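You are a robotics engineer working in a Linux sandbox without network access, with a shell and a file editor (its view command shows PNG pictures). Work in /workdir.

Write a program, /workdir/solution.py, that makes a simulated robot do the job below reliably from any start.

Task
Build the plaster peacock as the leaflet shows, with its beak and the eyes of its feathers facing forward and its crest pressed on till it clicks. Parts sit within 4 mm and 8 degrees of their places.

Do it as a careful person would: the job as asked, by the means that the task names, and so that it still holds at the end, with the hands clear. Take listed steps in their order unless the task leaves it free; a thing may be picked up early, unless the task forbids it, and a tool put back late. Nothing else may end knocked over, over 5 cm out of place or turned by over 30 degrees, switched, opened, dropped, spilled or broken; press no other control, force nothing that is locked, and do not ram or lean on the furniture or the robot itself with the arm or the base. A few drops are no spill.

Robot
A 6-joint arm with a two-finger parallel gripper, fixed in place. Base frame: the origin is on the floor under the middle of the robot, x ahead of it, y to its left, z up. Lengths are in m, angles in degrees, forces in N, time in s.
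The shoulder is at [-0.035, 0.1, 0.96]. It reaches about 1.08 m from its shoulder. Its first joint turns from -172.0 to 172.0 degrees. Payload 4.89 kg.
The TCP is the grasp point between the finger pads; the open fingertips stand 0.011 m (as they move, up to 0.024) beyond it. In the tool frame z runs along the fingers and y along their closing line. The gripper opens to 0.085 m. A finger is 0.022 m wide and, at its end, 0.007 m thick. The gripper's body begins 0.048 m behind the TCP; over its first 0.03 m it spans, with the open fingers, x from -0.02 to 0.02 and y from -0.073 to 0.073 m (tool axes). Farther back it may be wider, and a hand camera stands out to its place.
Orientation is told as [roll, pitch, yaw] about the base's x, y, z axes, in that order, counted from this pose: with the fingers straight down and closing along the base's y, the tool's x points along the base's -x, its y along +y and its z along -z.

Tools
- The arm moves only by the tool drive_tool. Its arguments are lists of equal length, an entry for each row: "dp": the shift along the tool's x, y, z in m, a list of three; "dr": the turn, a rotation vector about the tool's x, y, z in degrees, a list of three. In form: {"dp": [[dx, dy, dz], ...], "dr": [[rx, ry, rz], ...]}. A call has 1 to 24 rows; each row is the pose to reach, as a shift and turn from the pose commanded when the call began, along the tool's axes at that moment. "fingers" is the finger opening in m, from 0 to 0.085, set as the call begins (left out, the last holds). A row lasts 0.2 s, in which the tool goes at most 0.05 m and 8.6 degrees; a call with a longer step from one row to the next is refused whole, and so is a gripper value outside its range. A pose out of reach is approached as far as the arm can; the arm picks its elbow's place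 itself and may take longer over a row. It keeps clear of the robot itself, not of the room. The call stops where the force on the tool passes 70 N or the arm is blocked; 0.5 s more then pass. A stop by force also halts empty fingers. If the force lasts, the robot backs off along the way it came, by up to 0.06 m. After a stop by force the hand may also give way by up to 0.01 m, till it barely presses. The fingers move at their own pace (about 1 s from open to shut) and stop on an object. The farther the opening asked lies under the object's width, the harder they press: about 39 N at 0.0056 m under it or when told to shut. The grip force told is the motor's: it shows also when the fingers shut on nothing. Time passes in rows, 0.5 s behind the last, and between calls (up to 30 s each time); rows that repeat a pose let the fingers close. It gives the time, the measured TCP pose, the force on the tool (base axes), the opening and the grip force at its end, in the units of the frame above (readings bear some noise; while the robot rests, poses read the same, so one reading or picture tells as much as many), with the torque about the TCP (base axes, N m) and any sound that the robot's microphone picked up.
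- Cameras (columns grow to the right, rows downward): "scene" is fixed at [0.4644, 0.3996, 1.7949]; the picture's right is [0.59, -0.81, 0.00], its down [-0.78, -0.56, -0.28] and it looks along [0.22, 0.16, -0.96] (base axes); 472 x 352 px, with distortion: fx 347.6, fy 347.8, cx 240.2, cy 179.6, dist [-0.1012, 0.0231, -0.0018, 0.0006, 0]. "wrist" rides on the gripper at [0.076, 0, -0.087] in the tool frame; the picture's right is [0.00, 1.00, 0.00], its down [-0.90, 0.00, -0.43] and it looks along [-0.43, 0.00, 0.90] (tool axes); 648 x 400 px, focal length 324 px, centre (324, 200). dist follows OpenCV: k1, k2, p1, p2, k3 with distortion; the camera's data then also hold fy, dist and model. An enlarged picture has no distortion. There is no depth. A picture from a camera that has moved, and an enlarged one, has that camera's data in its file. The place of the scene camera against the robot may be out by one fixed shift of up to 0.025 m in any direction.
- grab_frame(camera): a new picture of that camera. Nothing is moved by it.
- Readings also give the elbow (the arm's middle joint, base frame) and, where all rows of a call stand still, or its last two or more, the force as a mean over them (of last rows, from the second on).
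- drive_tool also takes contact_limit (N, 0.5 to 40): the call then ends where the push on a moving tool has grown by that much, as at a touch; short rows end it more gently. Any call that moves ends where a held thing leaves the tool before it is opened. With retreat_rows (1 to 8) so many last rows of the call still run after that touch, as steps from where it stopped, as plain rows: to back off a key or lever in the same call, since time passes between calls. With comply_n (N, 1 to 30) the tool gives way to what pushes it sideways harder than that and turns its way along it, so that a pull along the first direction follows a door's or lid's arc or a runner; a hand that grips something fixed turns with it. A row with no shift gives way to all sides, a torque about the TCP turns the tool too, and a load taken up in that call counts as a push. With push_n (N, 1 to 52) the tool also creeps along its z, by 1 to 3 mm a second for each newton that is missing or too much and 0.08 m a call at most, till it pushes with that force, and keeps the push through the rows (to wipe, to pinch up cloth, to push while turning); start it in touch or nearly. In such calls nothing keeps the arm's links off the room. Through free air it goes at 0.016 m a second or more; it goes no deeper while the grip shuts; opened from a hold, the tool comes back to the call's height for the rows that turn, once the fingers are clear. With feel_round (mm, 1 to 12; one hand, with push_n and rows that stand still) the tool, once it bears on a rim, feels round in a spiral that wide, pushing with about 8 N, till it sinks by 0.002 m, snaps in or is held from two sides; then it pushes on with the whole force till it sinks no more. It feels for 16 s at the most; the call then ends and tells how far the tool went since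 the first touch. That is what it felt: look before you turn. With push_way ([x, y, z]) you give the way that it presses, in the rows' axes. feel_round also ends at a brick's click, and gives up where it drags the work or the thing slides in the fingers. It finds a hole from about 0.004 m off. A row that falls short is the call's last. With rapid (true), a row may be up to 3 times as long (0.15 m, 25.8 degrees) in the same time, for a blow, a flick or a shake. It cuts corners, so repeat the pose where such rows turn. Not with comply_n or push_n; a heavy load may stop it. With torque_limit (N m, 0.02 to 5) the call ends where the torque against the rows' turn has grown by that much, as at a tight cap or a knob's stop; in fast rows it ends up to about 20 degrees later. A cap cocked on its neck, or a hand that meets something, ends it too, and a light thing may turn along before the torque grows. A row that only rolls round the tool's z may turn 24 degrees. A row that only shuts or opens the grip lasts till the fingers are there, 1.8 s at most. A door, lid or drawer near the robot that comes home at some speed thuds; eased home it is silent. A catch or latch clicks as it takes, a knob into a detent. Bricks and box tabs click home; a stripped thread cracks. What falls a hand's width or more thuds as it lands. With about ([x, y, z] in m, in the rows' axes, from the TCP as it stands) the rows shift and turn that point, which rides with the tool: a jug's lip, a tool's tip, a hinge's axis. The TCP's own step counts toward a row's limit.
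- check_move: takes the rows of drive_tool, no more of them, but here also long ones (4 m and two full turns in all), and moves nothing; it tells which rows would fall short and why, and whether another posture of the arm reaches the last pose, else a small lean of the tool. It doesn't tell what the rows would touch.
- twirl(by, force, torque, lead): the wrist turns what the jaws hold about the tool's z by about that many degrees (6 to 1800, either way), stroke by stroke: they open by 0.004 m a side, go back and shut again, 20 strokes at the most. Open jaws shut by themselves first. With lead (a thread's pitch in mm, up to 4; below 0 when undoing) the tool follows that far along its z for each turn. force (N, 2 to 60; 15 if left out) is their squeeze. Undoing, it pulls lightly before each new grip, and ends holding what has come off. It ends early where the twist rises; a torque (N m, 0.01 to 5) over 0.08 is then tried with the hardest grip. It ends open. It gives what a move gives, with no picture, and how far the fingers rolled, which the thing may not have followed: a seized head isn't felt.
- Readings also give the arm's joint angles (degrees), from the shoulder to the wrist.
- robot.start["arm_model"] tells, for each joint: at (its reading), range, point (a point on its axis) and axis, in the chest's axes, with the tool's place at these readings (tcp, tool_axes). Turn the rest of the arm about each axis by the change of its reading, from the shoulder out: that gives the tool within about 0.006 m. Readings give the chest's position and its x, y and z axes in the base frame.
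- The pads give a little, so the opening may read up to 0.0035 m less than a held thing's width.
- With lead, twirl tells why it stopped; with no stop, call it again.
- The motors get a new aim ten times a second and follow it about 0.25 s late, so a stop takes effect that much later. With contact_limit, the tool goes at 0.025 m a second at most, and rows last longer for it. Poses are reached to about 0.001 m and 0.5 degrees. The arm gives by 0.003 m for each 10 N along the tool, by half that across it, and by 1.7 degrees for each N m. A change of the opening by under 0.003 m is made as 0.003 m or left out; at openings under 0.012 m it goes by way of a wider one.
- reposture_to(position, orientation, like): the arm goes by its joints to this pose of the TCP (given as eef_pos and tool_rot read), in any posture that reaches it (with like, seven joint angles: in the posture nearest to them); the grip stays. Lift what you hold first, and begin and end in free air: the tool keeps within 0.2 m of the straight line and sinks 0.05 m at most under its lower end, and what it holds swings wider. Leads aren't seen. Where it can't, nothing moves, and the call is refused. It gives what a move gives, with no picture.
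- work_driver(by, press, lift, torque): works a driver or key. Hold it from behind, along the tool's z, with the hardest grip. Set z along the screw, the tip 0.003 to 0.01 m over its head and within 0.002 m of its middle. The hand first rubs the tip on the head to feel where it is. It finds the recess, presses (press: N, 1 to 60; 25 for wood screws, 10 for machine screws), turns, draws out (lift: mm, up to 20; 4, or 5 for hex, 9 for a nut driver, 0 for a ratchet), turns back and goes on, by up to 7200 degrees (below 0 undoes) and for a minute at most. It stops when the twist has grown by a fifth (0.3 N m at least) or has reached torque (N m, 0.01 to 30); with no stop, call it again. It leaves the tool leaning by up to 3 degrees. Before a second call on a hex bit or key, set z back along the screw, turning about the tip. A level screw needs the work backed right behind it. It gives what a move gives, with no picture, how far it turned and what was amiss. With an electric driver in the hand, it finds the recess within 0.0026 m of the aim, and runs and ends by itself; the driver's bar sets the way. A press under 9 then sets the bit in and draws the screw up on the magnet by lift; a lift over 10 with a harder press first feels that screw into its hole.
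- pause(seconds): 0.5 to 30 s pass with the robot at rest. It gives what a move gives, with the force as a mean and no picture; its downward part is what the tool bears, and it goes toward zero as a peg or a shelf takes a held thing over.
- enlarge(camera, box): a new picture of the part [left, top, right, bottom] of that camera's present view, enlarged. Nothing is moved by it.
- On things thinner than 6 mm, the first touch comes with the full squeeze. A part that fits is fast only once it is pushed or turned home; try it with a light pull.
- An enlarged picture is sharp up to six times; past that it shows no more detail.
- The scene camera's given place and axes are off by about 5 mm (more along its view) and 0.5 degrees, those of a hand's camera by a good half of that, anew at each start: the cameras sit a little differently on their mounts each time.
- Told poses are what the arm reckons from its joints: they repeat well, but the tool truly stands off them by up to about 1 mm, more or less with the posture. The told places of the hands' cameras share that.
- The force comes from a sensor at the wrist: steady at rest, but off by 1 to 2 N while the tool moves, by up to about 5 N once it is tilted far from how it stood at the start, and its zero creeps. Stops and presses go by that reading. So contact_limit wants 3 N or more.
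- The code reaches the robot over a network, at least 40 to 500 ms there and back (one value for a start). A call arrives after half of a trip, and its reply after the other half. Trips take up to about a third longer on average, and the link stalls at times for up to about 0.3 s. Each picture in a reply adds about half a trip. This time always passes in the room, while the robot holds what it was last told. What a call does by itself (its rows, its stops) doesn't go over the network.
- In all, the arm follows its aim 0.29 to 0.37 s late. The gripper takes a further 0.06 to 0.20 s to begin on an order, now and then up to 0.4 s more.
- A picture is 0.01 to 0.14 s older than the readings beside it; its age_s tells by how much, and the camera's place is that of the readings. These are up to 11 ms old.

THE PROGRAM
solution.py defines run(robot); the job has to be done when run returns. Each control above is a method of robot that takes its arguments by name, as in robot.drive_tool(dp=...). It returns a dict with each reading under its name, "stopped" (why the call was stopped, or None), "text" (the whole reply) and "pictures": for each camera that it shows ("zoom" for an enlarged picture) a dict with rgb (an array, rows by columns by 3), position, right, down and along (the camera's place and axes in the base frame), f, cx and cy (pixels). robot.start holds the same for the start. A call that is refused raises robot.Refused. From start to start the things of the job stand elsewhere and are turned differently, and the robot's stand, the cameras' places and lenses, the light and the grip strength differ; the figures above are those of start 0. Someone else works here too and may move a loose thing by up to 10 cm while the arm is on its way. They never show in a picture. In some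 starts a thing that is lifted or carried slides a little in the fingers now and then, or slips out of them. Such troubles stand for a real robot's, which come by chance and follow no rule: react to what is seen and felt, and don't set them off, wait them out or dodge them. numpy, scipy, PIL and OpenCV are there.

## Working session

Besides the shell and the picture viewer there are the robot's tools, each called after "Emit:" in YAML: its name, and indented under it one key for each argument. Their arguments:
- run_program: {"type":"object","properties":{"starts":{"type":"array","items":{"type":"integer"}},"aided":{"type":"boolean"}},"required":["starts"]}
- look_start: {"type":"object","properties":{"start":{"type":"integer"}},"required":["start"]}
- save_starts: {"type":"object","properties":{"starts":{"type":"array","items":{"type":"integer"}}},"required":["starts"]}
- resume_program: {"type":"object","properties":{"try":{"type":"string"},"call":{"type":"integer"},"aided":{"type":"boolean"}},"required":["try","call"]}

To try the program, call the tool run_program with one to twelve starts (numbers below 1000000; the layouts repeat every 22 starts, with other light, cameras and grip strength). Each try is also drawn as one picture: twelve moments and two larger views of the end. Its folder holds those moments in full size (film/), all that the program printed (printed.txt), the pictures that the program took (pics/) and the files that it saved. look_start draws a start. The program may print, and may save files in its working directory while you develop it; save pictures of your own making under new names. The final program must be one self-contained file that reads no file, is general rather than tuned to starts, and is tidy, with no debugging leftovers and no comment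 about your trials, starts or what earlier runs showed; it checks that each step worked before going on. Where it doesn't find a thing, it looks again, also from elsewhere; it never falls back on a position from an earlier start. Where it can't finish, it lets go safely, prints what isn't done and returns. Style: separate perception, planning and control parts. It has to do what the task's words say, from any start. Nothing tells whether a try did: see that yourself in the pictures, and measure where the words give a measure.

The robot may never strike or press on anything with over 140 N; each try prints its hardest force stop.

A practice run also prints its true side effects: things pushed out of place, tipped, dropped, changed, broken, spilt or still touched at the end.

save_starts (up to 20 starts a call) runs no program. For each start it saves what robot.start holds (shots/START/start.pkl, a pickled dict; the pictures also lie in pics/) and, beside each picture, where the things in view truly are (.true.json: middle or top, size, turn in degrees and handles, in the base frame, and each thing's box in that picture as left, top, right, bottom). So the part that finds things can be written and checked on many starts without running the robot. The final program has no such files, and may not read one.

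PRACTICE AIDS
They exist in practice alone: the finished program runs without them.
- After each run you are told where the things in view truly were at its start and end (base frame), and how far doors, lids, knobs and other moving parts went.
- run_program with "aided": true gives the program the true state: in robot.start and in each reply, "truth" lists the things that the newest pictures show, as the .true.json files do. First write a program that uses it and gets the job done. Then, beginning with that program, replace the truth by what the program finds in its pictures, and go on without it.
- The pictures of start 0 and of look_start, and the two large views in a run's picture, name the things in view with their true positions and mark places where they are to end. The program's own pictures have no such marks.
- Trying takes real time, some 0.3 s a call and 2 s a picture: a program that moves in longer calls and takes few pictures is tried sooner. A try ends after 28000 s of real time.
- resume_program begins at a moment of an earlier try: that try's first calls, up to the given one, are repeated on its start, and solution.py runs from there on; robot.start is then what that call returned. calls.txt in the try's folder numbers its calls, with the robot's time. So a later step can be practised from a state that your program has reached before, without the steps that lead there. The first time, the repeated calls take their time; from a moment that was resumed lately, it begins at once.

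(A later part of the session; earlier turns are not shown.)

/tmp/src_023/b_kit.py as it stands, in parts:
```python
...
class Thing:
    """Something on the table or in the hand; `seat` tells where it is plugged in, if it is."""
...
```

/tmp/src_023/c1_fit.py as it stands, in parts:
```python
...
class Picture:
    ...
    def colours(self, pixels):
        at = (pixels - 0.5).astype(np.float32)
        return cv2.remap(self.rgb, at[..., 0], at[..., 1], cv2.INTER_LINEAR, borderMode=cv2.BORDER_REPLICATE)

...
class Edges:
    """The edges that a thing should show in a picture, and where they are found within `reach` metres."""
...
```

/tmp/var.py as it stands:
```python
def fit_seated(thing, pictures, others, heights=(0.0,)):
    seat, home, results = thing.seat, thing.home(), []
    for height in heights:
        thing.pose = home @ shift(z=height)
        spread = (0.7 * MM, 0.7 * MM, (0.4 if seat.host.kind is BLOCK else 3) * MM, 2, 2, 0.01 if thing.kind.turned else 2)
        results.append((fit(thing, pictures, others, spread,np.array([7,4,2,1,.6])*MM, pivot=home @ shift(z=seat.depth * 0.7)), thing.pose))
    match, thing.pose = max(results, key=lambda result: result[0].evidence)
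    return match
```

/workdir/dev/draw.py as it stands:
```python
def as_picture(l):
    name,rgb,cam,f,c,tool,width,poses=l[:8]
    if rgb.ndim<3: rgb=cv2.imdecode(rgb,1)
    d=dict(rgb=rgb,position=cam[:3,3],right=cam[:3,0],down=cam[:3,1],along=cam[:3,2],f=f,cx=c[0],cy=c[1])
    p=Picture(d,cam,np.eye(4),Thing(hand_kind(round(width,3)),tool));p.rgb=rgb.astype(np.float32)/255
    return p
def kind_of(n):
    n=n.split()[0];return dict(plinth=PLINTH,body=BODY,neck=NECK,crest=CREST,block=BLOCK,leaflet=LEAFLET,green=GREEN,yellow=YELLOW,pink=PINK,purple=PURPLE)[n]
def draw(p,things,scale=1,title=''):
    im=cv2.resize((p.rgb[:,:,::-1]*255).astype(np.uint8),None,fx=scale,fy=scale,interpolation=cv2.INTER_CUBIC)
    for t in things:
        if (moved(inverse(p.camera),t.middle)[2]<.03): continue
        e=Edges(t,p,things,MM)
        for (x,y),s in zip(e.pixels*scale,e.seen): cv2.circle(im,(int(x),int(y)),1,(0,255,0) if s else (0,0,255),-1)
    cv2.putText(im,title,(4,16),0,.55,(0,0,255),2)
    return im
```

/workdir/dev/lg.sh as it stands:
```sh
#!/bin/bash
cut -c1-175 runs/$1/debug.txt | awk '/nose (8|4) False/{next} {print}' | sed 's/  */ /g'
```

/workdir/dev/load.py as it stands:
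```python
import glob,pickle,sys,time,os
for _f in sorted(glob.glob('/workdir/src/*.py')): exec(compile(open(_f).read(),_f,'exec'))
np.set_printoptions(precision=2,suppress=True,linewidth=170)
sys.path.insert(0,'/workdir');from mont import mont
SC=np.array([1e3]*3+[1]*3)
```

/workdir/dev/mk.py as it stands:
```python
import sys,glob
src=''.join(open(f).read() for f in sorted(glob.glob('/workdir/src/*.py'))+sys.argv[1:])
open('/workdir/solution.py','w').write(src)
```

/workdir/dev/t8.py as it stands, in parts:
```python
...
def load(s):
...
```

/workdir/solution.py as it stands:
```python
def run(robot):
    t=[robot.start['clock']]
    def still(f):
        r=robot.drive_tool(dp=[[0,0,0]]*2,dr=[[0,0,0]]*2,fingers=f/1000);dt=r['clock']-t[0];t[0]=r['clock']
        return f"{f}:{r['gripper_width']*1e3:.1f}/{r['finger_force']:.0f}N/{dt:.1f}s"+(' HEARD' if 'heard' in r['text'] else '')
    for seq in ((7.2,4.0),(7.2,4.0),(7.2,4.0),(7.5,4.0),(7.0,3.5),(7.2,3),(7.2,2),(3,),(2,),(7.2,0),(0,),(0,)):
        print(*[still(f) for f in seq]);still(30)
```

```bash
cd /workdir && cat src/g_scout.py src/h_hands.py src/i_job.py
```

```text
# ============================================================================
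# The job: looking for things
# ============================================================================

WANTED = {kind: len(step.places) for kind in (PINK, PURPLE, YELLOW, GREEN, BODY, NECK, CREST)
          for step in STEPS if step.kind is kind}
SURE, SEEN = 0.72, 0.45


class Scout:
    """Takes the hand's camera round and keeps the world up to date."""

    def __init__(self, rig):
        self.rig, self.world, self.azimuth = rig, rig.world, 0.0

    def first_look(self, scene):
        """Finds the plinth, the table and the leaflet, beginning in the direction that the scene camera watches."""
        world = self.world
        world.level = SHOULDER[2] - 0.22
        middle = Picture(scene, told_camera(scene)).on_level(np.array(scene["rgb"].shape[1::-1]) / 2, world.level)
        plinth, pictures = self.search_plinth(heading(middle - SHOULDER))
        world.things, world.level = [plinth], plinth.pose[2, 3]
        self.azimuth = heading(plinth.middle - SHOULDER)
        leaflet = find_leaflet(world, pictures, map_table(world, pictures))
        if not leaflet:
            pictures += self.overview(self.azimuth + 8)
            leaflet = find_leaflet(world, pictures, map_table(world, pictures))
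        world.things += [leaflet] if leaflet else []
        self.rig.arm.correction = calibrate(plinth, self.fan_pictures(5), world.things)
        world.level = plinth.pose[2, 3]

    def overview(self, azimuth):
        return [self.rig.look() for _ in self.rig.views(overviews(azimuth, self.world.level))]

    def search_plinth(self, azimuth):
        for offset in (0, 10, 45, -45, 90, -90):
            pictures = self.overview(azimuth + offset)
            plinth = find_plinth(pictures)
            if plinth:
                return plinth, pictures
        raise Trouble("the plinth is not to be seen")

    def fan_pictures(self, count):
        fan = moved(self.world.one_of(PLINTH).pose, PLINTH.painted_centre)
        window = fan + box_corners([-0.05] * 3, [0.05] * 3)
        return [self.rig.look(window) for _ in itertools.islice(self.rig.views(calibration_views(fan)), count)]

    def refit(self, thing, pictures, reaches, spread):
        """Corrects the pose of something that stands on the table, if the pictures show it near there."""
        before = thing.pose
        thing.pose = thing.kind.laid(before, self.world.level) if before[2, 2] < 0.9 else standing(
            *before[:2, 3], self.world.level + thing.kind.foot, heading(before[:, 0]))
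        match = on_table(thing, pictures, self.world.things, np.array(reaches) * MM, spread * MM)
        thing.pose, after = before, thing.pose
        if match.share > SEEN:
            self.world.put(thing, after)
        return match

    def locate_plinth(self):
        world, plinth = self.world, self.world.one_of(PLINTH)
        if self.refit(plinth, self.fan_pictures(2), (14, 8, 5, 3, 1.5, 1), 15).share < 0.6:
            world.put(plinth, self.search_plinth(self.azimuth)[0].pose)
            if self.refit(plinth, self.fan_pictures(2), (10, 6, 3, 1.5, 1), 15).share < SEEN:
                raise Trouble("the plinth's place is unclear")

    def missing(self):
        return [kind for kind, count in WANTED.items() if len(self.world.all_of(kind)) < count]

    def survey(self):
        """Finds all loose parts anew, and the drying blocks under the feathers."""
        world, rig, pictures = self.world, self.rig, []
        poses = [*overviews(self.azimuth, world.level)][::-1] + [*close_views(self.azimuth, world.level)]
        for _ in rig.views(poses):
            pictures.append(rig.look())
            if len(pictures) == 1:
                world.things = [thing for thing in world.things if thing.kind not in WANTED or thing is rig.held
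                                or world.built_in(thing)]
            for kind in self.missing():
                for point in sightings(pictures[-1], kind, world)[:4]:
                    thing = kind in self.missing() and self.examine(kind, point)
                    world.things += [thing] if thing else []
            if len(pictures) >= 3 and not self.missing():
                break
        for block in world.all_of(BLOCK):
            if self.refit(block, pictures[:3], (8, 4, 3), 8).share < 0.55:
                world.things.remove(block)
        seat_in_blocks(world, pictures, rig.held)
        map_table(world, pictures)

    def examine(self, kind, point):
        """The thing of this kind that a closer picture shows round a point, or None."""
        closer = self.rig.look(point + box_corners([-kind.radius] * 3, [kind.radius] * 3))
        thing, score = recognise(kind, closer, point, self.world.level, self.world.things)
        return thing if score > SURE else None

    def glance(self, picture):
        """Looks for small parts that have been moved near the hand; tells whether there are any."""
        world, changed = self.world, False
        for thing in world.without(self.rig.held):
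            if thing.kind in (BODY, NECK, CREST) and not thing.seat:
                for point in sightings(picture, thing.kind, world)[:2]:
                    found = (np.linalg.norm((point - self.rig.arm.pose[:3, 3])[:2]) < 0.2
                             and self.examine(thing.kind, point))
                    if found and np.linalg.norm(found.middle - thing.middle) > 4 * MM:
                        print(f"The {thing} has been moved.")
                        thing.pose, changed = found.pose, True
                        break
        return changed

    def confirm(self, thing, picture):
        """Corrects the pose of a thing from a near picture, which has to show it about there."""
        if thing.seat:
            before = thing.pose
            match = fit_seated(thing, [picture], self.world.things, [(inverse(thing.home()) @ before)[2, 3]])
            thing.pose, after = before, thing.pose
            self.world.put(thing, after)
        elif thing.kind in WANTED:
            match = self.refit(thing, [picture], (6, 3, 1.5, 1, 0.6), 5)
        else:
            match = self.refit(thing, [picture], (4, 2, 1, 0.6), 1)
        if match.share < SEEN and match.expected > 30:
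            raise Trouble(f"the {thing} is not where it was")

    def gauge(self, picture, firm=False):
        """Finds how the held thing sits between the pads."""
        rig = self.rig
        match = fit_held(rig.held, rig.arm.pose @ rig.grip.touch, picture, self.world.things, firm)
        if match.share < SEEN:
            rig.track()
            raise Trouble(f"the {rig.held} is hard to make out in the fingers")
        rig.adopt(rig.held.pose)

    def inspect(self):
        """Looks the build over. Parts that are gone are forgotten, and those that sit badly count as not done."""
        world, plinth = self.world, self.world.one_of(PLINTH)
        riders = world.riders(plinth)
        if not riders:
            return
        window = np.vstack([thing.window() for thing in riders] + [moved(plinth.pose, PLINTH.pieces[0].points)])
        pictures = [self.rig.look(window) for _ in itertools.islice(self.rig.views(inspection_views(plinth)), 2)]
        if not pictures or self.refit(plinth, pictures, (4, 2, 1, 1), 3).share < SEEN:
            raise Trouble("the plinth is not where it was")
        for thing in riders:
            if thing in world.things:
                self.judge(thing, pictures)

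    def judge(self, thing, pictures):
        world, seat, tried = self.world, thing.seat, []
        yaws = {"feather": (0, 180), "body": (0, 180), "neck": (0, 90, 180, 270), "crest": (0,)}[thing.kind.name]
        for yaw in yaws:
            thing.seat = Seat(seat.host, seat.place @ turn("z", yaw), seat.depth) if yaw else seat
            match = fit_seated(thing, pictures, world.things, np.linspace(0, seat.depth, 4)[:1 if yaw else 4])
            tried.append((match.evidence - 15 * bool(yaw), match, thing.seat, thing.pose))
        _, match, thing.seat, thing.pose = max(tried, key=lambda result: result[0])
        off = inverse(thing.home()) @ thing.pose
        if match.share < SEEN:
            print(f"The {thing} is no longer in its seat.")
            world.things = world.without(thing, *world.riders(thing))
        elif thing.seat is not seat or np.linalg.norm(off[:3, 3]) > 3.5 * MM or lean(off[:3, 2]) > 7:
            print(f"The {thing} does not sit right.")
            thing.seat = Seat(seat.host, thing.seat.place.copy(), seat.depth)


# ============================================================================
# The job: handling things
# ============================================================================

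NUDGES = [(0, 0), (0, 0), (1.2, 0), (-1.2, 0), (0, 1.2), (0, -1.2), (2.4, 0.5), (-2.4, -0.5), (2, -1.2), (-2, 1.2)]


class Hands:
    """Takes things up, plugs them in, sets them down and slides the plinth."""

    def __init__(self, rig, scout):
        self.rig, self.arm, self.world, self.scout = rig, rig.arm, rig.world, scout
        self.failed_grips = []

    def hover_over(self, thing, grip):
        """Stands off from a thing and looks; tells whether all is still as planned."""
        before = thing.pose
        self.rig.go(thing.pose @ grip.tool @ shift(z=-STAND_OFF), grip.opening)
        picture = self.rig.look()
        if self.scout.glance(picture):
            return False
        if thing.seat and thing.seat.host.kind is BLOCK:
            self.scout.confirm(thing.seat.host, picture)
        self.scout.confirm(thing, picture if thing.kind is PLINTH else self.rig.look(thing.window()))
        return (np.linalg.norm(thing.middle - moved(before, thing.kind.centre)) < 4 * MM
                and gap(before, thing.pose)[1] < 5)

    def close_on(self, thing, grip):
        arm, tool = self.arm, thing.pose @ grip.tool
        arm.line(tool @ shift(z=-0.85 * STAND_OFF))
        reached = not self.rig.nose(tool, 5 * MM, 5)
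        if reached:
            arm.line(tool)
            arm.pinch(grip.width)
        if not reached or arm.squeeze < FIRM or not -7 * MM < arm.width - grip.width < 2 * MM:
            self.failed_grips.append(grip)
            self.let_go(grip)
            raise Trouble(f"the fingers got no proper hold of the {thing}")

    def let_go(self, grip):
        self.arm.fingers(grip.opening)
        self.rig.held = None
        self.arm.line(self.arm.pose @ shift(z=-STAND_OFF), 8 * MM)

    def take(self, thing, seats, keep_free):
        """Picks a thing up in a grip that leads to one of the seats, or to a rest if none are given."""
        for _ in range(4):
            pick = Transfer(self.world, thing, seats, keep_free).pick(self.failed_grips)
            if not pick:
                raise NoWay(f"there is no way to take the {thing}")
            thing.pose = pick.pose
            if self.hover_over(thing, pick.grip):
                break
        else:
            raise Trouble(f"the place of the {thing} is unclear")
        self.close_on(thing, pick.grip)
        rig, way_out = self.rig, Stop(thing.pose, thing.seat).way_out
        rig.held, rig.grip, thing.seat, self.arm.clicked = thing, pick.grip, None, False
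        lifted = rigid(position=way_out) @ self.arm.pose
        if rig.nose(lifted, 5 * MM, 8) and rig.nose(lifted, 3 * MM, 12):
            self.failed_grips.append(pick.grip)
            self.let_go(pick.grip)
            raise Trouble(f"the {thing} does not come free")
        self.scout.gauge(rig.look(thing.window()))

    def put(self, seats, keep_free):
        """Brings the held thing to one of the seats, or to a rest where it can be gripped anew."""
        rig, thing = self.rig, self.rig.held
        for _ in range(4):
            grip = rig.grip
            stop = Transfer(self.world, thing, seats, keep_free).drop(grip)
            if not stop:
                raise NoWay(f"there is no way to put the {thing} down")
            spin = stop.seat and inverse(stop.seat.pose) @ stop.pose
            rig.go(rigid(position=stop.way_out) @ stop.pose @ grip.tool)
            picture = rig.look()
            changed = self.scout.glance(picture)
            self.scout.gauge(rig.look(thing.window()))
            if stop.seat:
                self.scout.confirm(stop.seat.host, picture)
            far, angle = gap(grip.tool, rig.grip.tool)
            if not changed and far < 5 * MM and angle < 5:
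                break
        if stop.seat:
            self.plug(stop.seat, spin)
        else:
            self.set_down(stop.pose)

    def set_down(self, pose):
        rig, thing = self.rig, self.rig.held
        touched = rig.nose(shift(z=5 * MM) @ pose @ rig.grip.tool, 4 * MM, 3)
        if not touched and not rig.nose(shift(z=-8 * MM) @ pose @ rig.grip.tool, MM, 3):
            rig.nose(shift(z=HOVER) @ pose @ rig.grip.tool, 5 * MM, 8)
            raise Trouble(f"the {thing} did not meet the table")
        thing.pose = pose
        self.let_go(rig.grip)

    def lay_down(self):
        """Lowers the held thing onto a free part of the table, however it hangs, and lets go."""
        rig, thing = self.rig, self.rig.held
        for (x, y, _), yaw in itertools.product(free_spots(self.world, thing, []), (0, 45, -45, 90, -90, 180)):
            pose = thing.kind.laid(standing(x, y, 0, yaw) @ rigid(position=-thing.middle) @ thing.pose, self.world.level)
            if any(True for _ in rig.views([shift(z=HOVER) @ pose @ rig.grip.tool])):
                return self.set_down(pose)
        raise NoWay(f"there is no room to lay the {thing} down")

    def plug(self, seat, spin):
        """Steers the held thing into a seat by eye and by touch, pushes it home and lets go."""
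        rig, thing = self.rig, self.rig.held

        def tool_for(height, nudge=(0, 0)):
            return seat.pose @ spin @ shift(nudge[0] * MM, nudge[1] * MM, height) @ rig.grip.tool

        def height():
            return (inverse(seat.pose) @ thing.pose)[2, 3]

        def lift(distance):
            return rigid(position=seat.pose[:3, 2] * distance)

        def aim(firm):
            mouth = moved(seat.pose, box_corners((-0.02, -0.02, seat.depth), (0.02, 0.02, seat.depth)))
            picture = rig.look(np.r_[thing.window(4 * MM), mouth])
            self.scout.gauge(picture, firm)
            self.scout.confirm(seat.host, picture)

        try:
            rig.nose(tool_for(seat.depth + AIM), 4 * MM, 4)
            for attempt, nudge in enumerate(NUDGES):
                aim(firm=attempt > 0)
                rig.nose(tool_for(seat.depth + 3 * MM, nudge), 2 * MM, 4)
                rig.nose(tool_for(-6 * MM, nudge), 1.2 * MM, 5)
                if height() < 0.62 * seat.depth:
                    break
                rig.adopt(lift(seat.depth - height()) @ thing.pose)  # It stands on the seat's rim.
                rig.nose(lift(5 * MM) @ self.arm.pose, 2 * MM, 8)
            else:
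                raise Trouble(f"the {thing} does not find its seat")
            rig.nose(lift(-max(height(), 0) - 3 * MM) @ self.arm.pose, 0.8 * MM, 7)
        except Trouble:
            if rig.held:
                rig.nose(lift(seat.depth + HOVER - height()) @ self.arm.pose, 4 * MM, 12)
            raise
        thing.seat = seat
        self.let_go(rig.grip)
        self.scout.confirm(thing, rig.look(thing.window()))

    def press(self, crest):
        """Presses the crest down with the shut fingertips, ever harder, till it clicks."""
        rig, arm = self.rig, self.arm
        grip = plan_press(self.world, crest)
        tool, down = crest.pose @ grip.tool, -crest.home()[:3, 2]
        rig.go(tool @ shift(z=-STAND_OFF), WIDEST / 2)
        arm.fingers(0.0)
        try:
            arm.line(rigid(position=-down * 12 * MM) @ tool)
            for force in (5, 14, 20, 27, 35):
                if not rig.nose(rigid(position=down * (6 + force / 2) * MM) @ tool, MM, force) or arm.clicked:
                    break
        finally:
            arm.line(rigid(position=-down * 2 * HOVER) @ tool, 8 * MM)
        if not arm.clicked:
            raise Trouble("the crest did not click")

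    def slide_plinth(self, grip, poses):
        """Slides the plinth over the table through the poses."""
        plinth = self.world.one_of(PLINTH)
        if not self.hover_over(plinth, grip):
            return
        self.close_on(plinth, grip)
        held_up = self.arm.follow([shift(z=MM) @ pose @ grip.tool for pose in poses + poses[-1:]], contact_limit=16)
        self.world.put(plinth, self.arm.pose @ inverse(grip.tool))
        self.let_go(grip)
        self.scout.locate_plinth()
        if held_up:
            raise Trouble("the plinth did not slide freely")


# ============================================================================
# The job: the leaflet's steps
# ============================================================================

@contextlib.contextmanager
def reported():
    try:
        yield
    except Trouble as trouble:
        print(f"Trouble: {trouble}.")


class Job:
    """Does what the state of the build calls for next; after any trouble it looks at everything anew."""

    MOST_ACTIONS, MOST_TROUBLES = 90, 14

    def __init__(self, robot):
        self.scene, self.rig = robot.start["pictures"]["scene"], Rig(robot)
        self.world, self.scout = self.rig.world, Scout(self.rig)
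        self.hands = Hands(self.rig, self.scout)
        self.site_ready, self.clearing = False, None

    def build(self):
        """Tells whether the peacock stands finished and has been looked over."""
        troubles, informed = 0, False
        for _ in range(self.MOST_ACTIONS):
            try:
                if not informed:
                    self.take_stock()
                    informed = True
                if self.world.open_steps():
                    self.advance(self.world.open_steps()[0])
                    continue
                if not self.rig.arm.clicked:
                    self.hands.press(self.world.one_of(CREST))
                self.scout.inspect()
                if not self.world.open_steps():
                    return True
                informed = not self.scout.missing()
            except Trouble as trouble:
                print(f"Trouble: {trouble}.")
                troubles, informed = troubles + 1, False
                if troubles > self.MOST_TROUBLES:
                    break
        return False

    def take_stock(self):
        if self.world.one_of(PLINTH):
            self.scout.locate_plinth()
            self.scout.inspect()
        else:
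            self.scout.first_look(self.scene)
        self.scout.survey()
        self.site_ready = False

    def advance(self, step):
        """Does one thing toward a step."""
        world, held = self.world, self.rig.held
        seats = [Seat(world.one_of(step.host), place, step.depth) for place in world.open_places(step)]
        keep_free = peacock_at(world.one_of(PLINTH).pose)
        if held and (held.kind is not step.kind or self.clearing):
            self.hands.put((), self.clearing or keep_free)
            self.clearing = None
        elif held:
            self.hands.put([seat for seat in seats if world.vacant(seat.pose)], keep_free)
        elif not self.site_ready:
            self.prepare_site()
        else:
            self.fetch(step, seats, keep_free)

    def prepare_site(self):
        """Slides the plinth to where the arm reaches all its seats, after clearing away what is in the way."""
        slide = plan_slide(self.world)
        stranded = not slide and stranded_parts(self.world)
        if stranded:
            self.clear_away(stranded, peacock_at(self.world.one_of(PLINTH).pose))
        elif not slide:
            self.site_ready = True
        elif slide.blockers:
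            self.clear_away(slide.blockers, [Thing(PLINTH, pose) for pose in slide.poses] + peacock_at(slide.poses[-1]))
        else:
            self.hands.slide_plinth(slide.grip, slide.poses)

    def clear_away(self, blockers, keep_free):
        movable = [thing for thing in blockers if Transfer(self.world, thing, (), keep_free).pick()]
        self.hands.take((movable or blockers)[0], (), keep_free)
        self.clearing = keep_free

    def fetch(self, step, seats, keep_free):
        """Takes up the best part for a step, or else something that keeps the hand from it."""
        world, spares = self.world, self.world.spares(step)
        if not spares:
            raise Trouble(f"no {Thing(step.kind, None)} is to be seen")
        for thing in spares:
            if world.riders(thing):
                return self.clear_away(world.riders(thing)[-1:], keep_free)
        choices = []
        for thing in spares:
            vacant = [seat for seat in seats if world.vacant(seat.pose, thing)]
            pick = Transfer(world, thing, vacant, keep_free).pick(self.hands.failed_grips)
            choices += [((-pick.detours, pick.merit), thing, vacant)] if pick else []
        if choices:
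            _, thing, vacant = max(choices, key=lambda choice: choice[0])
            return self.hands.take(thing, vacant, keep_free)
        blockers = blockers_of(world, spares[0], seats, keep_free)
        if not blockers:
            raise NoWay(f"there is no way to bring the {spares[0]} to its place")
        return self.clear_away(blockers, keep_free + spares)

    def withdraw(self):
        """Puts down what is still held and takes the hand up and away."""
        for way in (lambda: self.hands.put((), []), self.hands.lay_down, self.hands.lay_down):
            with reported():
                if self.rig.held:
                    way()
        with reported():
            next(self.rig.views(overviews(self.scout.azimuth, self.world.level)), None)


def run(robot):
    job = Job(robot)
    done = job.build()
    job.withdraw()
    left = [str(Thing(step.kind, None)) for step in job.world.open_steps()]
    print("The peacock is built." if done else f"Not done: {', '.join(left) or 'the last check'}.")
```

```bash
cd /workdir && ls runs | tail -12; dev/lg.sh 023_start141 | grep -v '#\[[0-9]*, ' | tail -80
```

```text
023_start140
023_start141
023_start146
023_start150
024_start150
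025_start150
026_start150
027_start150
028_start118
029_start110
030_start118
031_start150
 513 c205 close_on yellow feather cost 0.03 tool [ 0. -0.3 94. -0. -10. -0. ] w 8.1/8.7 sq 33
 518 c207 #[83] fit_held yellow feather 1.00/64 [-0.6 -0.4 -0. 0.2 0.3 0.1] TRUE [ 0.2 0.7 -1.7] tilt 0/0.7
 518 c207 PUT yellow feather 1
 542 c213 #[85] fit_held yellow feather 0.95/64 [ 0.2 -0.1 -0. -0. -0.1 -0. ] TRUE [-0.5 0.4 -1.3] tilt 1/0.4
 542 c213 #[84] on_table block 0.97/153 [ 0.9 -0.3 0.1 0. -0. 0.1] TRUE [-0.3 -0.9 -1.1] tilt 0/0.0
 546 c215 #[86] fit_held yellow feather 0.97/64 [-0.1 0.1 0. 0. 0. -0. ] TRUE [-0.4 0.1 -1.3] tilt 0/0.2
 546 c215 #[86] on_table block 0.91/69 [-0.2 0.1 0.6 0. -0. 0. ] TRUE [-0.1 -1. -1.6] tilt 0/0.0
 556 c217 nose 5 True off [ 0.2 -0.4 -0.2 -0. -0.2 -0.1] F [-0.3 -0. 1.7] sq 33
 559 c218 nose 7 False off [ 0.2 -0.4 -0.3 -0. -0.2 -0.1] F [-1.1 0.1 6.8] sq 33
 564 c221 #[87] fit_seated yellow feather 1.00/49 [ 0. 0.8 -0.3 0.8 0. -0.4] TRUE [-0.1 -0.3 -1.3] tilt 0/0.8
 564 c221 TAKE yellow feather 1 [316.8 742.2 811.3]
 574 c225 #[88] on_table block 0.99/156 [ 0. -0.3 0.1 0. -0. 0. ] TRUE [-0.1 -0.6 -1.1] tilt 0/0.0
 575 c226 #[89] fit_seated yellow feather 0.98/48 [ 0. -0.5 -0.3 -0.1 -0. 0.2] TRUE [ 0.2 0.1 -0.8] tilt 0/0.1
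 583 c230 close_on yellow feather cost 0.13 tool [ 2.1 -0.3 105.8 15.7 -0. 179.3] w 8.1/8.7 sq 32
 589 c232 #[90] fit_held yellow feather 0.94/47 [ 0.9 0.3 0. 0. -0.5 1.4] TRUE [-0.4 -0.7 -1. ] tilt 0/0.6
 589 c232 PUT yellow feather 1
 603 c236 #[92] fit_held yellow feather 0.94/47 [-0.3 -0.3 -0. -0. 0.2 -0.8] TRUE [ 0.4 0.8 -0.5] tilt 39/39.8
 603 c236 #[91] on_table plinth 0.72/151 [-0.6 -0.1 -0.1 -0.1 -0. 0.2] TRUE [ 0.3 0.1 -0.9] tilt 0/0.1
 608 c238 #[93] fit_held yellow feather 0.94/48 [ 0. 0.1 0. 0.1 -0. 0.1] TRUE [ 0.2 0.4 -0.6] tilt 40/40.2
 608 c238 #[93] on_table plinth 0.99/70 [-0.6 -0.2 -0.1 0. -0. -0.1] TRUE [ 0.9 0.3 -0.9] tilt 0/0.1
 621 c241 nose 5 True off [ 0.6 0.3 -0.8 0.1 0. -0. ] F [-0.7 1.5 1.9] sq 32
 625 c242 nose 7 True off [ 0.6 0.4 -0.8 0.1 0. -0. ] F [-0.6 1.5 2. ] sq 32
 631 c245 #[94] fit_seated yellow feather 0.95/44 [-0. 0.3 -0.8 0.2 0. 0. ] TRUE [-1.9 0.2 -0.2] tilt 43/40.0
 631 c245 TAKE pink feather 2 [717.2 526.5 811. ]
 644 c249 #[95] on_table block 0.92/117 [-0.6 0.2 0.1 -0. -0.1 0.1] TRUE [ 0.9 -1. -1. ] tilt 0/0.1
 645 c250 #[96] fit_seated pink feather 0.92/52 [ 0. 0.4 0. 0. 0. -0.2] TRUE [ 0.3 -0.1 -1. ] tilt 0/0.1
 654 c254 close_on pink feather cost 0.00 tool [ 0. -0.3 94. -0. 0. -180. ] w 8.1/8.7 sq 33
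 660 c256 #[97] fit_held pink feather 0.95/81 [ 0.9 -0.1 0. -0.1 -0.5 0.3] TRUE [ 0.6 -0.1 0.1] tilt 0/1.0
 660 c256 PUT pink feather 2
 687 c262 #[99] fit_held pink feather 0.89/81 [-0. -0.1 -0. -0. 0. 0.1] TRUE [-0.2 0. 0.1] tilt 21/20.1
 687 c262 #[98] on_table plinth 0.69/199 [ 0.9 0.2 0. -0.1 0.2 -0. ] TRUE [-0.1 0.1 -1. ] tilt 0/0.2
 692 c264 #[100] fit_held pink feather 0.67/81 [-0. -0. -0. 0. 0. -0.] TRUE [ 0.3 0.9 -0.6] tilt 21/20.1
 692 c264 #[100] on_table plinth 0.80/96 [ 0.1 0.2 -0. -0. 0. -0.1] TRUE [-0.1 -0. -0.9] tilt 0/0.0
 710 c267 nose 5 True off [ 0.5 -0.2 -0.4 0.3 0.1 -0.3] F [ 0.9 -0.6 1.5] sq 33
 714 c268 nose 7 True off [ 0.5 -0.2 -0.4 0.2 -0.1 -0.3] F [-0.4 -0.5 1.6] sq 33
 719 c271 #[101] fit_seated pink feather 0.92/50 [ 0. -0.4 -0.4 0.1 -0. 0.6] TRUE [2.4 1. 0.3] tilt 23/20.0
 720 c271 TAKE pink feather 1 [203.9 783.9 811. ]
 728 c274 #[102] on_table block 0.98/108 [ 0.7 -0.1 -0. 0. 0. -0.1] TRUE [-0.8 -0.6 -1. ] tilt 0/0.0
 729 c275 #[103] fit_seated pink feather 1.00/48 [-0. 0.3 0. 0.3 0. -0.1] TRUE [-0.7 0.1 -1. ] tilt 0/0.3
 738 c279 close_on pink feather cost 0.10 tool [ 0. -0.3 106. -0. 0. 0. ] w 8.1/8.7 sq 33
 743 c281 #[104] fit_held pink feather 0.95/58 [-0.2 -0.2 -0. 0.3 0.1 0.3] TRUE [-0.1 -0.2 -0.6] tilt 0/0.4
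 743 c281 PUT pink feather 1
 756 c285 #[106] fit_held pink feather 0.95/57 [-1.1 -0. 0. 0. 0.6 0.1] TRUE [-0.2 1.3 -0.7] tilt 20/19.5
 756 c285 #[105] on_table plinth 0.79/189 [ 0.2 -0.4 0. 0. 0. 0.1] TRUE [-0.3 0.4 -1. ] tilt 0/0.0
 761 c287 #[107] fit_held pink feather 0.95/60 [-0.2 0.1 -0. 0.1 0.1 0.5] TRUE [ 0.2 1.3 -0.5] tilt 20/19.8
 761 c287 #[107] on_table plinth 0.68/92 [ 0.1 -0.1 0. 0. 0. 0.1] TRUE [-0.4 0.5 -1. ] tilt 0/0.0
 776 c290 nose 5 True off [-0.1 -0.1 -0.1 -0. 0.1 0.2] F [-2.4 2.1 2.1] sq 33
 781 c291 nose 7 False off [ 0. -0.1 -0.3 -0.2 -0.1 0.2] F [-2.9 2.4 7.9] sq 32
 789 c294 #[108] fit_seated pink feather 0.90/48 [-0. 0.7 -0.3 0. 0. 0.4] TRUE [-2.6 0.6 0. ] tilt 23/20.0
 789 c294 TAKE purple feather 1 [831.2 491.1 811.2]
 796 c297 #[109] on_table block 0.88/85 [ 0.1 -0. 0.1 0. 0. -0.2] TRUE [ 0.5 0. -1.1] tilt 0/0.0
 797 c298 #[110] fit_seated purple feather 1.00/45 [ 0. 0.1 0. 0.2 -0. -0.1] TRUE [ 0.9 -0.4 -1. ] tilt 0/0.2
 803 c302 close_on purple feather cost 0.13 tool [ -2.1 -0.3 105.8 -0. -10. -0. ] w 8.1/8.7 sq 33
 809 c304 #[111] fit_held purple feather 0.98/46 [-0.2 -0.5 -0. 0.2 0.2 0.7] TRUE [ 0.3 0.1 -0.8] tilt 0/0.3
 809 c304 PUT purple feather 1
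 829 c309 #[113] fit_held purple feather 0.98/47 [ 0.3 0. -0. -0.1 -0.2 -0.4] TRUE [-0. 1.8 -0.8] tilt 0/0.1
 829 c309 #[112] on_table plinth 0.70/157 [ 0.3 -0. 0. 0. -0. -0. ] TRUE [-0.7 0.5 -1. ] tilt 0/0.0
 833 c311 #[114] fit_held purple feather 1.00/49 [-0. -0.1 -0. 0. 0. 0.5] TRUE [-0.2 0.9 -0.2] tilt 0/0.1
 833 c311 #[114] on_table plinth 0.57/75 [-0.2 0.1 0.1 0. -0. 0.1] TRUE [-0.5 0.4 -1. ] tilt 0/0.0
 848 c314 nose 5 True off [ 0.2 0.1 -0.2 -0. -0. -0. ] F [-1.4 0.9 1.5] sq 33
 852 c315 nose 7 False off [ 0.1 -0.2 -0.3 0.1 -0. 0. ] F [-1.1 1.7 7.7] sq 33
 858 c318 #[115] fit_seated purple feather 1.00/45 [ 0. 0.2 -0.3 0.2 -0. -0.8] TRUE [ 0.4 1. -0.7] tilt 0/0.2
 858 c318 TAKE body 1 [430.6 895.8 762.7]
 869 c324 #[117] on_table body 0.87/136 [ 0.4 -2.6 0.9 0.1 -0.1 0.1] TRUE [ 0.4 2. -2.4] tilt 0/0.1
 878 c329 close_on body cost 1.27 tool [ 2.6 -4.5 30.7 19.6 25.6 -73.2] w 51.6/54.1 sq 21
 883 c331 #[118] fit_held body 0.95/147 [ 1.2 -0.5 0.1 -0.2 0.1 -0.2] TRUE [ 0.3 2.9 -1.8] tilt 0/0.4
 883 c331 PUT body 1
 894 c334 #[120] fit_held body 0.94/147 [ 0.1 -0.1 0. 0.1 -0. 0.1] TRUE [-1. 2.8 -2. ] tilt 1/0.4
 894 c334 #[119] on_table plinth 0.41/86 [ 0.9 0.3 -0.1 -0.1 0. 0.1] TRUE [-1.4 0. -0.9] tilt 0/0.1
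 894 c334 TROUBLE the plinth is not where it was
 894 c334 STOCK
 927 c341 TROUBLE the arm was held up: it fell short
 927 c341 STOCK
 996 c362 TROUBLE the plinth's place is unclear
 996 c362 STOCK
1073 c384 TROUBLE the plinth's place is unclear
1073 c384 PUT body 0
1093 c389 #[137] fit_held body 0.91/146 [-0. -0.2 -0.2 -0.3 0. 0.2] TRUE [-0.7 1.9 -1.5] tilt 0/0.2
1100 c391 nose set_down 3 touched; short by [-4.3 -0.3 -7.9 -0.3 0.3 -0.2] F [ 1.4 -1.3 0.6]
1109 c395 END
```

```bash
cd /workdir && cat dev/show2.py dev/t24.py dev/t21.py; ls runs/023_start141; nproc; free -g
```

```text
exec(open('/workdir/dev/load.py').read());exec(open('/workdir/dev/draw.py').read())
ims=[]
for a in sys.argv[1:]:
    d,ii=a.split(':');log=pickle.load(open(glob.glob(f'runs/{d}*/log.pkl')[0] if '_' not in d else f'runs/{d}/log.pkl','rb'))
    for i in ii.split(','):
        raw=i.endswith('r');i=int(i.rstrip('r'))
        ims.append(draw(as_picture(log[i]),[] if raw else [Thing(kind_of(n),p) for n,p in log[i][7]],1,f'{d} {i} {log[i][0]}'))
cv2.imwrite('m0.png',mont(ims,3 if len(ims)!=4 else 2))
# replays the confirm() fits of seated feathers in debug runs
exec(open('/workdir/dev/load.py').read());exec(open('/workdir/dev/draw.py').read())
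from multiprocessing import Pool
if 'v' in sys.argv: exec(open('/tmp/var.py').read())
def one(d):
    log=pickle.load(open(d+'/log.pkl','rb'));out=[]
    for line in open(d+'/debug.txt'):
        m=re.search(r'#\[(\d+)\] fit_seated (\w+) feather ([\d.]+)/(\d+)',line)
        if not m: continue
        i=int(m[1]);l=log[i];p=as_picture(l);w=World();w.things=[Thing(kind_of(a),b) for a,b in l[7]];k=kind_of(m[2])
        t=min(w.all_of(k),key=lambda t:np.linalg.norm(moved(t.pose,(0,0,.094))-moved(l[5],(0,0,.055))));old=t.pose
        seats=w.block_seats()+[Seat(w.one_of(PLINTH),pl,st.depth) for st in STEPS[:4] for pl in st.places]
        t.seat=min(seats,key=lambda s:gap(s.pose,t.pose)[0]*1e3+gap(s.pose,t.pose)[1]/10)
        mm=fit_seated(t,[p],w.things)
        out.append((d[5:],i,l[0],m[2],t.seat.host.kind.name,float(m[3]),mm.share,mm.expected,untwist(inverse(t.seat.pose)@t.pose)*SC))
    return out
with Pool(2) as P: R=sum(P.map(one,sum((sorted(glob.glob(f'runs/{a}*')) for a in sys.argv[1:] if a!='v'),[])),[])
print(len(R),np.mean([r[5] for r in R]),np.mean([r[6] for r in R]))
for r in R:
    if min(r[5:7])<.8: print(*r[:6],'%.2f'%r[6],*r[7:])
exec(open('/workdir/dev/load.py').read());exec(open('/workdir/dev/draw.py').read())
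ims=[]
for a in sys.argv[1:]:
    run,ii=a.split(':');H=pickle.load(open(glob.glob(f'holds/*start{run}.pkl')[0],'rb'))
    for i in map(int,ii.split(',')):
        n,(_,l,tp,_,_)=next((h[0],p) for h in H for p in h[2] if p[0]==i);k=kind_of(n);p=as_picture(l);t=Thing(k,tp)
        things=[Thing(kind_of(a),b) for a,b in l[7]];things.remove(min((t for t in things if t.kind is k),key=lambda t:np.linalg.norm(t.middle-l[5][:3,3])))
        e=Edges(t,p,things,4*MM);S=2
        im=cv2.resize((p.rgb[:,:,::-1]**.7*255).astype(np.uint8),None,fx=S,fy=S,interpolation=cv2.INTER_CUBIC)
        for (x,y),(u,v),s in zip(e.pixels*S,e.found*S,e.seen):
            cv2.circle(im,(int(x),int(y)),1,(0,255,255) if s else (0,0,255),-1)
            if s: cv2.line(im,(int(x),int(y)),(int(u),int(v)),(255,255,255))
        c=int(p.project(t.middle)[0]*S);im=im[:,c-90:c+90].copy();cv2.putText(im,f'{run} {i}',(4,16),0,.55,(0,0,255),2);ims.append(im)
cv2.imwrite('m0.png',np.hstack(ims))
calls.txt
debug.txt
film
film.png
log.pkl
pics
printed.txt
solution.py
states.pkl
truth.pkl
world.pkl
2
               total        used        free      shared  buff/cache   available
Mem:               3           0           3           0           0           3
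Swap:              0           0           0
```

```bash
cd /workdir && python dev/show2.py 023_start141:119,121,122,123,124,125,126,127,128 && sed -n 330,400p runs/023_start141/calls.txt | cut -c1-150 | head -40; dev/lg.sh 023_start141 | tail -24
```

```text
330 610.0 s drive_tool
331 610.1 s enlarge
332 614.4 s drive_tool
333 614.5 s enlarge
334 614.7 s enlarge
335 618.0 s drive_tool
336 623.2 s drive_tool
337 624.3 s drive_tool
338 626.0 s drive_tool
339 627.6 s drive_tool
340 627.7 s enlarge
341 629.8 s drive_tool
342 631.4 s drive_tool
343 633.2 s drive_tool
344 633.3 s enlarge
345 635.3 s drive_tool
346 638.7 s drive_tool
347 640.4 s drive_tool
348 641.9 s drive_tool
349 642.1 s enlarge
350 646.7 s drive_tool
351 646.9 s enlarge
352 649.7 s drive_tool
353 649.9 s enlarge
354 652.7 s drive_tool
355 652.8 s enlarge
356 657.4 s drive_tool
357 659.1 s drive_tool
358 659.3 s enlarge
359 661.3 s drive_tool
360 664.6 s drive_tool
361 666.3 s drive_tool
362 666.5 s enlarge
363 668.6 s drive_tool
364 671.9 s drive_tool
365 673.7 s drive_tool
366 673.8 s enlarge
367 675.8 s drive_tool
368 679.2 s drive_tool
369 680.9 s drive_tool
 852 c315 nose 7 False off [ 0.1 -0.2 -0.3 0.1 -0. 0. ] F [-1.1 1.7 7.7] sq 33
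 858 c318 #[115] fit_seated purple feather 1.00/45 [ 0. 0.2 -0.3 0.2 -0. -0.8] TRUE [ 0.4 1. -0.7] tilt 0/0.2
 858 c318 TAKE body 1 [430.6 895.8 762.7]
 869 c324 #[117] on_table body 0.87/136 [ 0.4 -2.6 0.9 0.1 -0.1 0.1] TRUE [ 0.4 2. -2.4] tilt 0/0.1
 878 c329 close_on body cost 1.27 tool [ 2.6 -4.5 30.7 19.6 25.6 -73.2] w 51.6/54.1 sq 21
 883 c331 #[118] fit_held body 0.95/147 [ 1.2 -0.5 0.1 -0.2 0.1 -0.2] TRUE [ 0.3 2.9 -1.8] tilt 0/0.4
 883 c331 PUT body 1
 894 c334 #[120] fit_held body 0.94/147 [ 0.1 -0.1 0. 0.1 -0. 0.1] TRUE [-1. 2.8 -2. ] tilt 1/0.4
 894 c334 #[119] on_table plinth 0.41/86 [ 0.9 0.3 -0.1 -0.1 0. 0.1] TRUE [-1.4 0. -0.9] tilt 0/0.1
 894 c334 TROUBLE the plinth is not where it was
 894 c334 STOCK
 927 c341 TROUBLE the arm was held up: it fell short
 927 c341 STOCK
 950 c349 #[122, 123] on_table plinth 0.08/116 [ 8.2 -7.3 -0. 0. 0. 0.9] TRUE [-8.5 7.8 -1. ] tilt 0/0.0
 996 c362 #[127, 128] on_table plinth 0.05/139 [-2.4 2.6 -0. 0. 0. -1.4] TRUE [ 6.7 -14.6 -1. ] tilt 0/0.0
 996 c362 TROUBLE the plinth's place is unclear
 996 c362 STOCK
1023 c370 #[129, 130] on_table plinth 0.07/146 [ 0.8 -3.2 0. -0.1 -0.1 9. ] TRUE [ 1.7 -9.4 -1. ] tilt 0/0.1
1073 c384 #[134, 135] on_table plinth 0.05/109 [ 23.7 -12.2 -0. 0. 0. 10.9] TRUE [-19.8 4.4 -1. ] tilt 0/0.0
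1073 c384 TROUBLE the plinth's place is unclear
1073 c384 PUT body 0
1093 c389 #[137] fit_held body 0.91/146 [-0. -0.2 -0.2 -0.3 0. 0.2] TRUE [-0.7 1.9 -1.5] tilt 0/0.2
1100 c391 nose set_down 3 touched; short by [-4.3 -0.3 -7.9 -0.3 0.3 -0.2] F [ 1.4 -1.3 0.6]
1109 c395 END
```

View /workdir/m0.png

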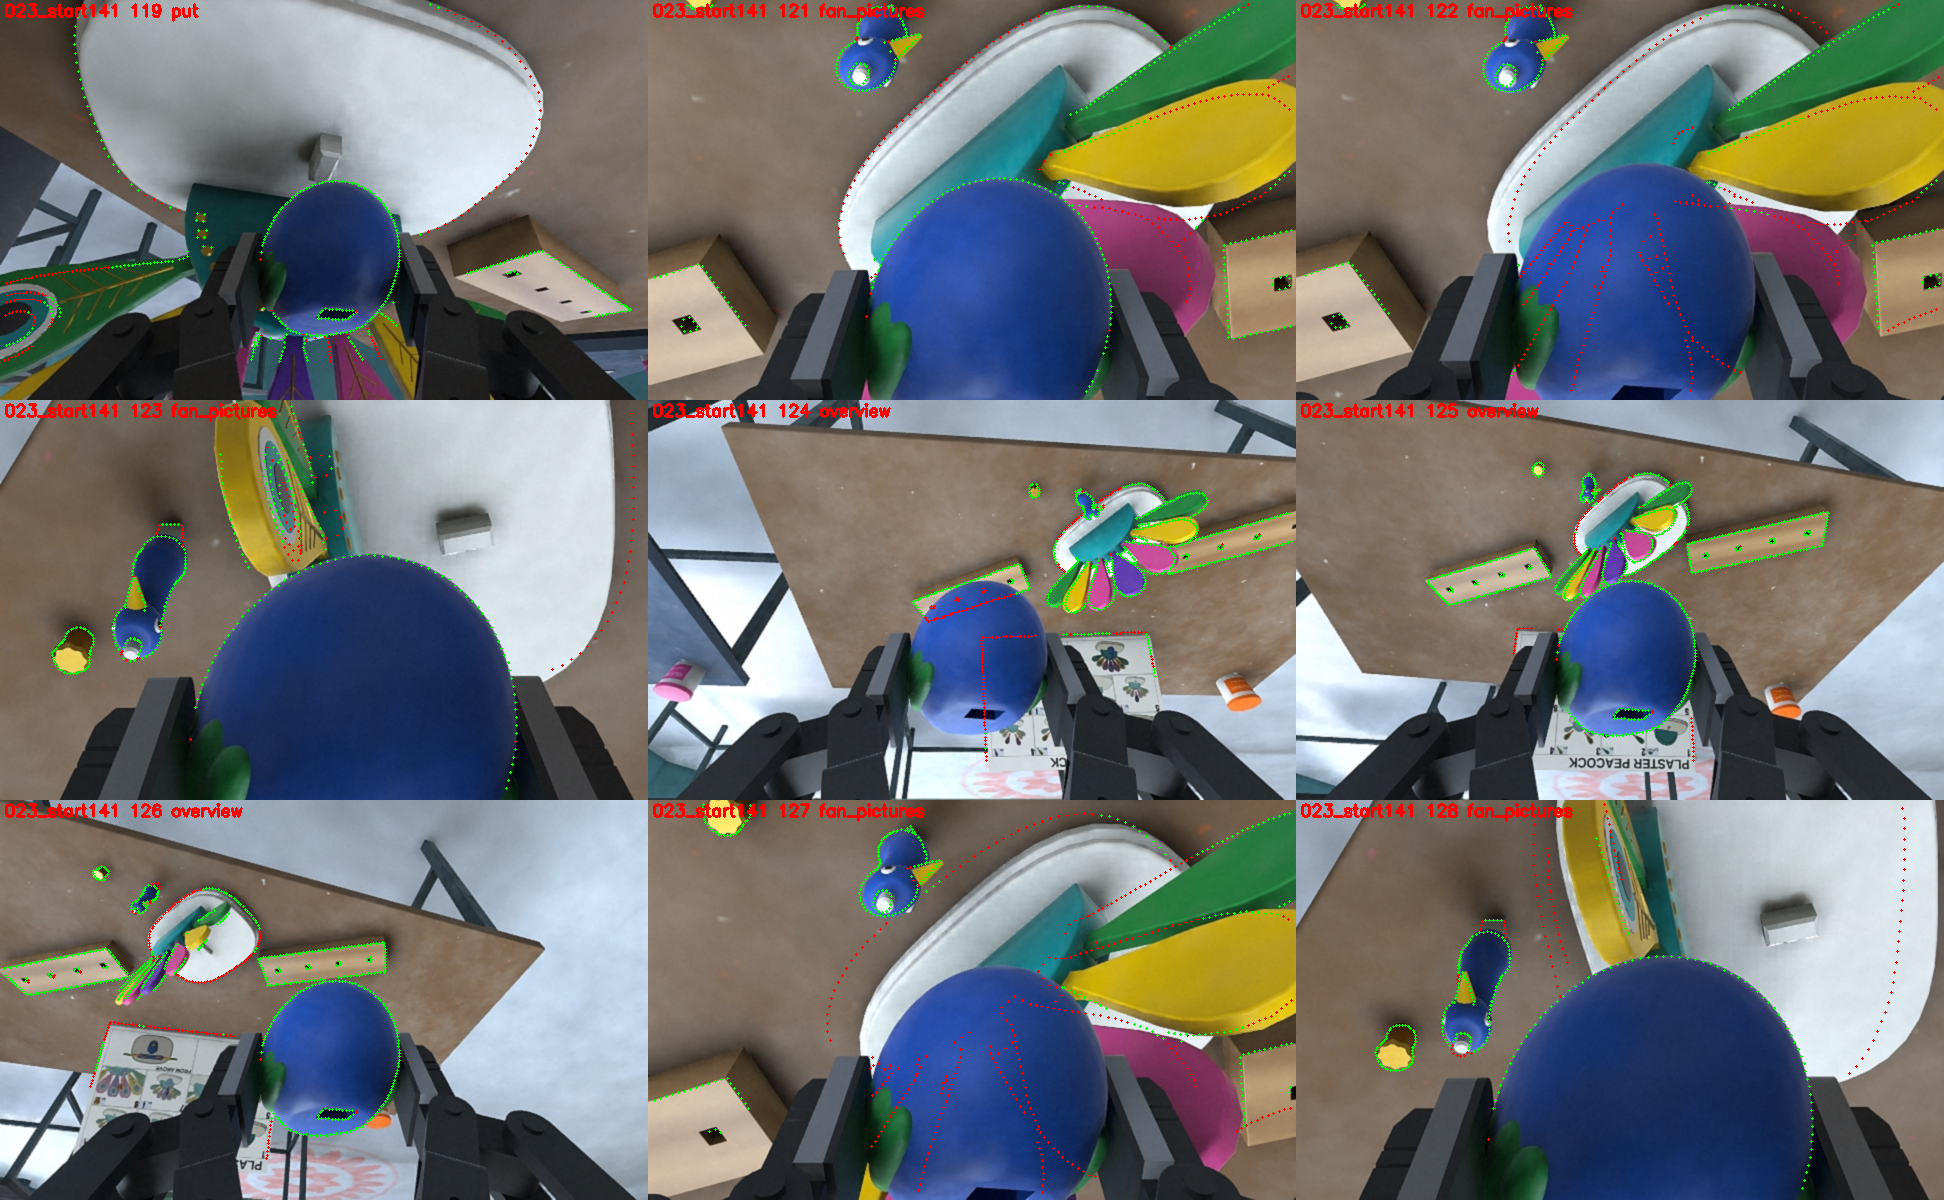

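```bash
cd /workdir && cat dev/load.py dev/draw.py; cat > dev/t25.py <<'EOF'
exec(open('/workdir/dev/load.py').read());exec(open('/workdir/dev/draw.py').read())
for a in sys.argv[1:]:
    d,i=a.split(':');log=pickle.load(open(f'runs/{d}/log.pkl','rb'));l=log[int(i)];p=as_picture(l)
    th=[Thing(kind_of(n),q) for n,q in l[7]];t=next(x for x in th if x.kind is PLINTH)
    e=Edges(t,p,th,2*MM);w=e.paints=='white'
    for k in np.flatnonzero(w)[::6]:
        pr=p.colours((e.pixels[k]+np.array([-9,-6,-3,0,3,6,9])[:,None]*e.normals[k])[None]);h=cv2.cvtColor(pr,cv2.COLOR_RGB2HSV)[0]
        print(e.pixels[k].astype(int),int(e.seen[k]),'s',(h[:,1]*100).astype(int),'v',(h[:,2]*100).astype(int))
EOF
python dev/mk.py; python dev/t25.py 023_start141:119 023_start141:121
```

```text
import glob,pickle,sys,time,os
for _f in sorted(glob.glob('/workdir/src/*.py')): exec(compile(open(_f).read(),_f,'exec'))
np.set_printoptions(precision=2,suppress=True,linewidth=170)
sys.path.insert(0,'/workdir');from mont import mont
SC=np.array([1e3]*3+[1]*3)
def as_picture(l):
    name,rgb,cam,f,c,tool,width,poses=l[:8]
    if rgb.ndim<3: rgb=cv2.imdecode(rgb,1)
    d=dict(rgb=rgb,position=cam[:3,3],right=cam[:3,0],down=cam[:3,1],along=cam[:3,2],f=f,cx=c[0],cy=c[1])
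    p=Picture(d,cam,np.eye(4),Thing(hand_kind(round(width,3)),tool));p.rgb=rgb.astype(np.float32)/255
    return p
def kind_of(n):
    n=n.split()[0];return dict(plinth=PLINTH,body=BODY,neck=NECK,crest=CREST,block=BLOCK,leaflet=LEAFLET,green=GREEN,yellow=YELLOW,pink=PINK,purple=PURPLE)[n]
def draw(p,things,scale=1,title=''):
    im=cv2.resize((p.rgb[:,:,::-1]*255).astype(np.uint8),None,fx=scale,fy=scale,interpolation=cv2.INTER_CUBIC)
    for t in things:
        if (moved(inverse(p.camera),t.middle)[2]<.03): continue
        e=Edges(t,p,things,MM)
        for (x,y),s in zip(e.pixels*scale,e.seen): cv2.circle(im,(int(x),int(y)),1,(0,255,0) if s else (0,0,255),-1)
    cv2.putText(im,title,(4,16),0,.55,(0,0,255),2)
    return im
[539 119] 0 s [ 8  7  8  6  6 13 14] v [92 92 96 98 46 48 48]
[516 168] 0 s [ 8  8  8  1 15 16 15] v [95 94 94 86 47 49 50]
[475 204] 0 s [ 8  9  8  1 15 14 16] v [96 96 96 63 43 43 42]
[428 231] 0 s [10 10  9  9 22 21 22] v [90 92 93 43 43 42 41]
[145 195] 0 s [ 8  7  4 21 21 21 22] v [69 70 67 37 39 40 40]
[108 156] 1 s [ 7  7  2 25 28 28 27] v [72 72 62 34 35 35 36]
[ 87 106] 1 s [ 6  6  1 26 27 28 30] v [62 63 55 24 26 27 29]
[75 53] 1 s [ 5  1  6 36 33 32 34] v [59 50 35 18 20 21 22]
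[430   4] 1 s [ 0  2  1  1  2  9 12] v [48 43 42 42 15 15 18]
[479  26] 0 s [ 5  2  0  0  7 14 14] v [72 52 46 42 33 29 31]
[520  61] 0 s [ 8  7  7  5  2 11 15] v [77 79 80 70 58 32 33]
[540 110] 0 s [ 8  8  8  8  0 12 12] v [92 93 96 90 62 45 47]
[554 220] 1 s [ 5  6  5  1 26 34 36] v [ 99 100  99  76  27  31  39]
[192 245] 0 s [ 8  4  2  6 17 18 18] v [99 99 98 54 48 49 50]
[199 195] 0 s [ 5  7  6  4 18 21 19] v [97 97 99 89 37 41 44]
[225 151] 0 s [ 6  6  6  4 17 19 21] v [93 98 91 70 35 40 42]
[261 114] 0 s [ 7  7  7  2 16 16 16] v [85 87 66 53 36 38 40]
[298  79] 0 s [ 7  6  5  0 22 21 22] v [83 80 55 45 29 32 34]
[338  46] 0 s [ 6  5  4  1 15 16 18] v [81 78 55 40 30 33 36]
[382  20] 0 s [ 6  5  5  1 19 19 21] v [83 81 55 46 27 31 35]
[431   6] 1 s [ 6  5  2  2 27 28 28] v [75 75 52 47 19 21 21]
[481  15] 1 s [ 4  4  3  2 23 37 37] v [55 57 58 45 20 19 21]
[522  47] 0 s [62 59 52 37 40 41 31] v [45 45 46 49 27 18 18]
```

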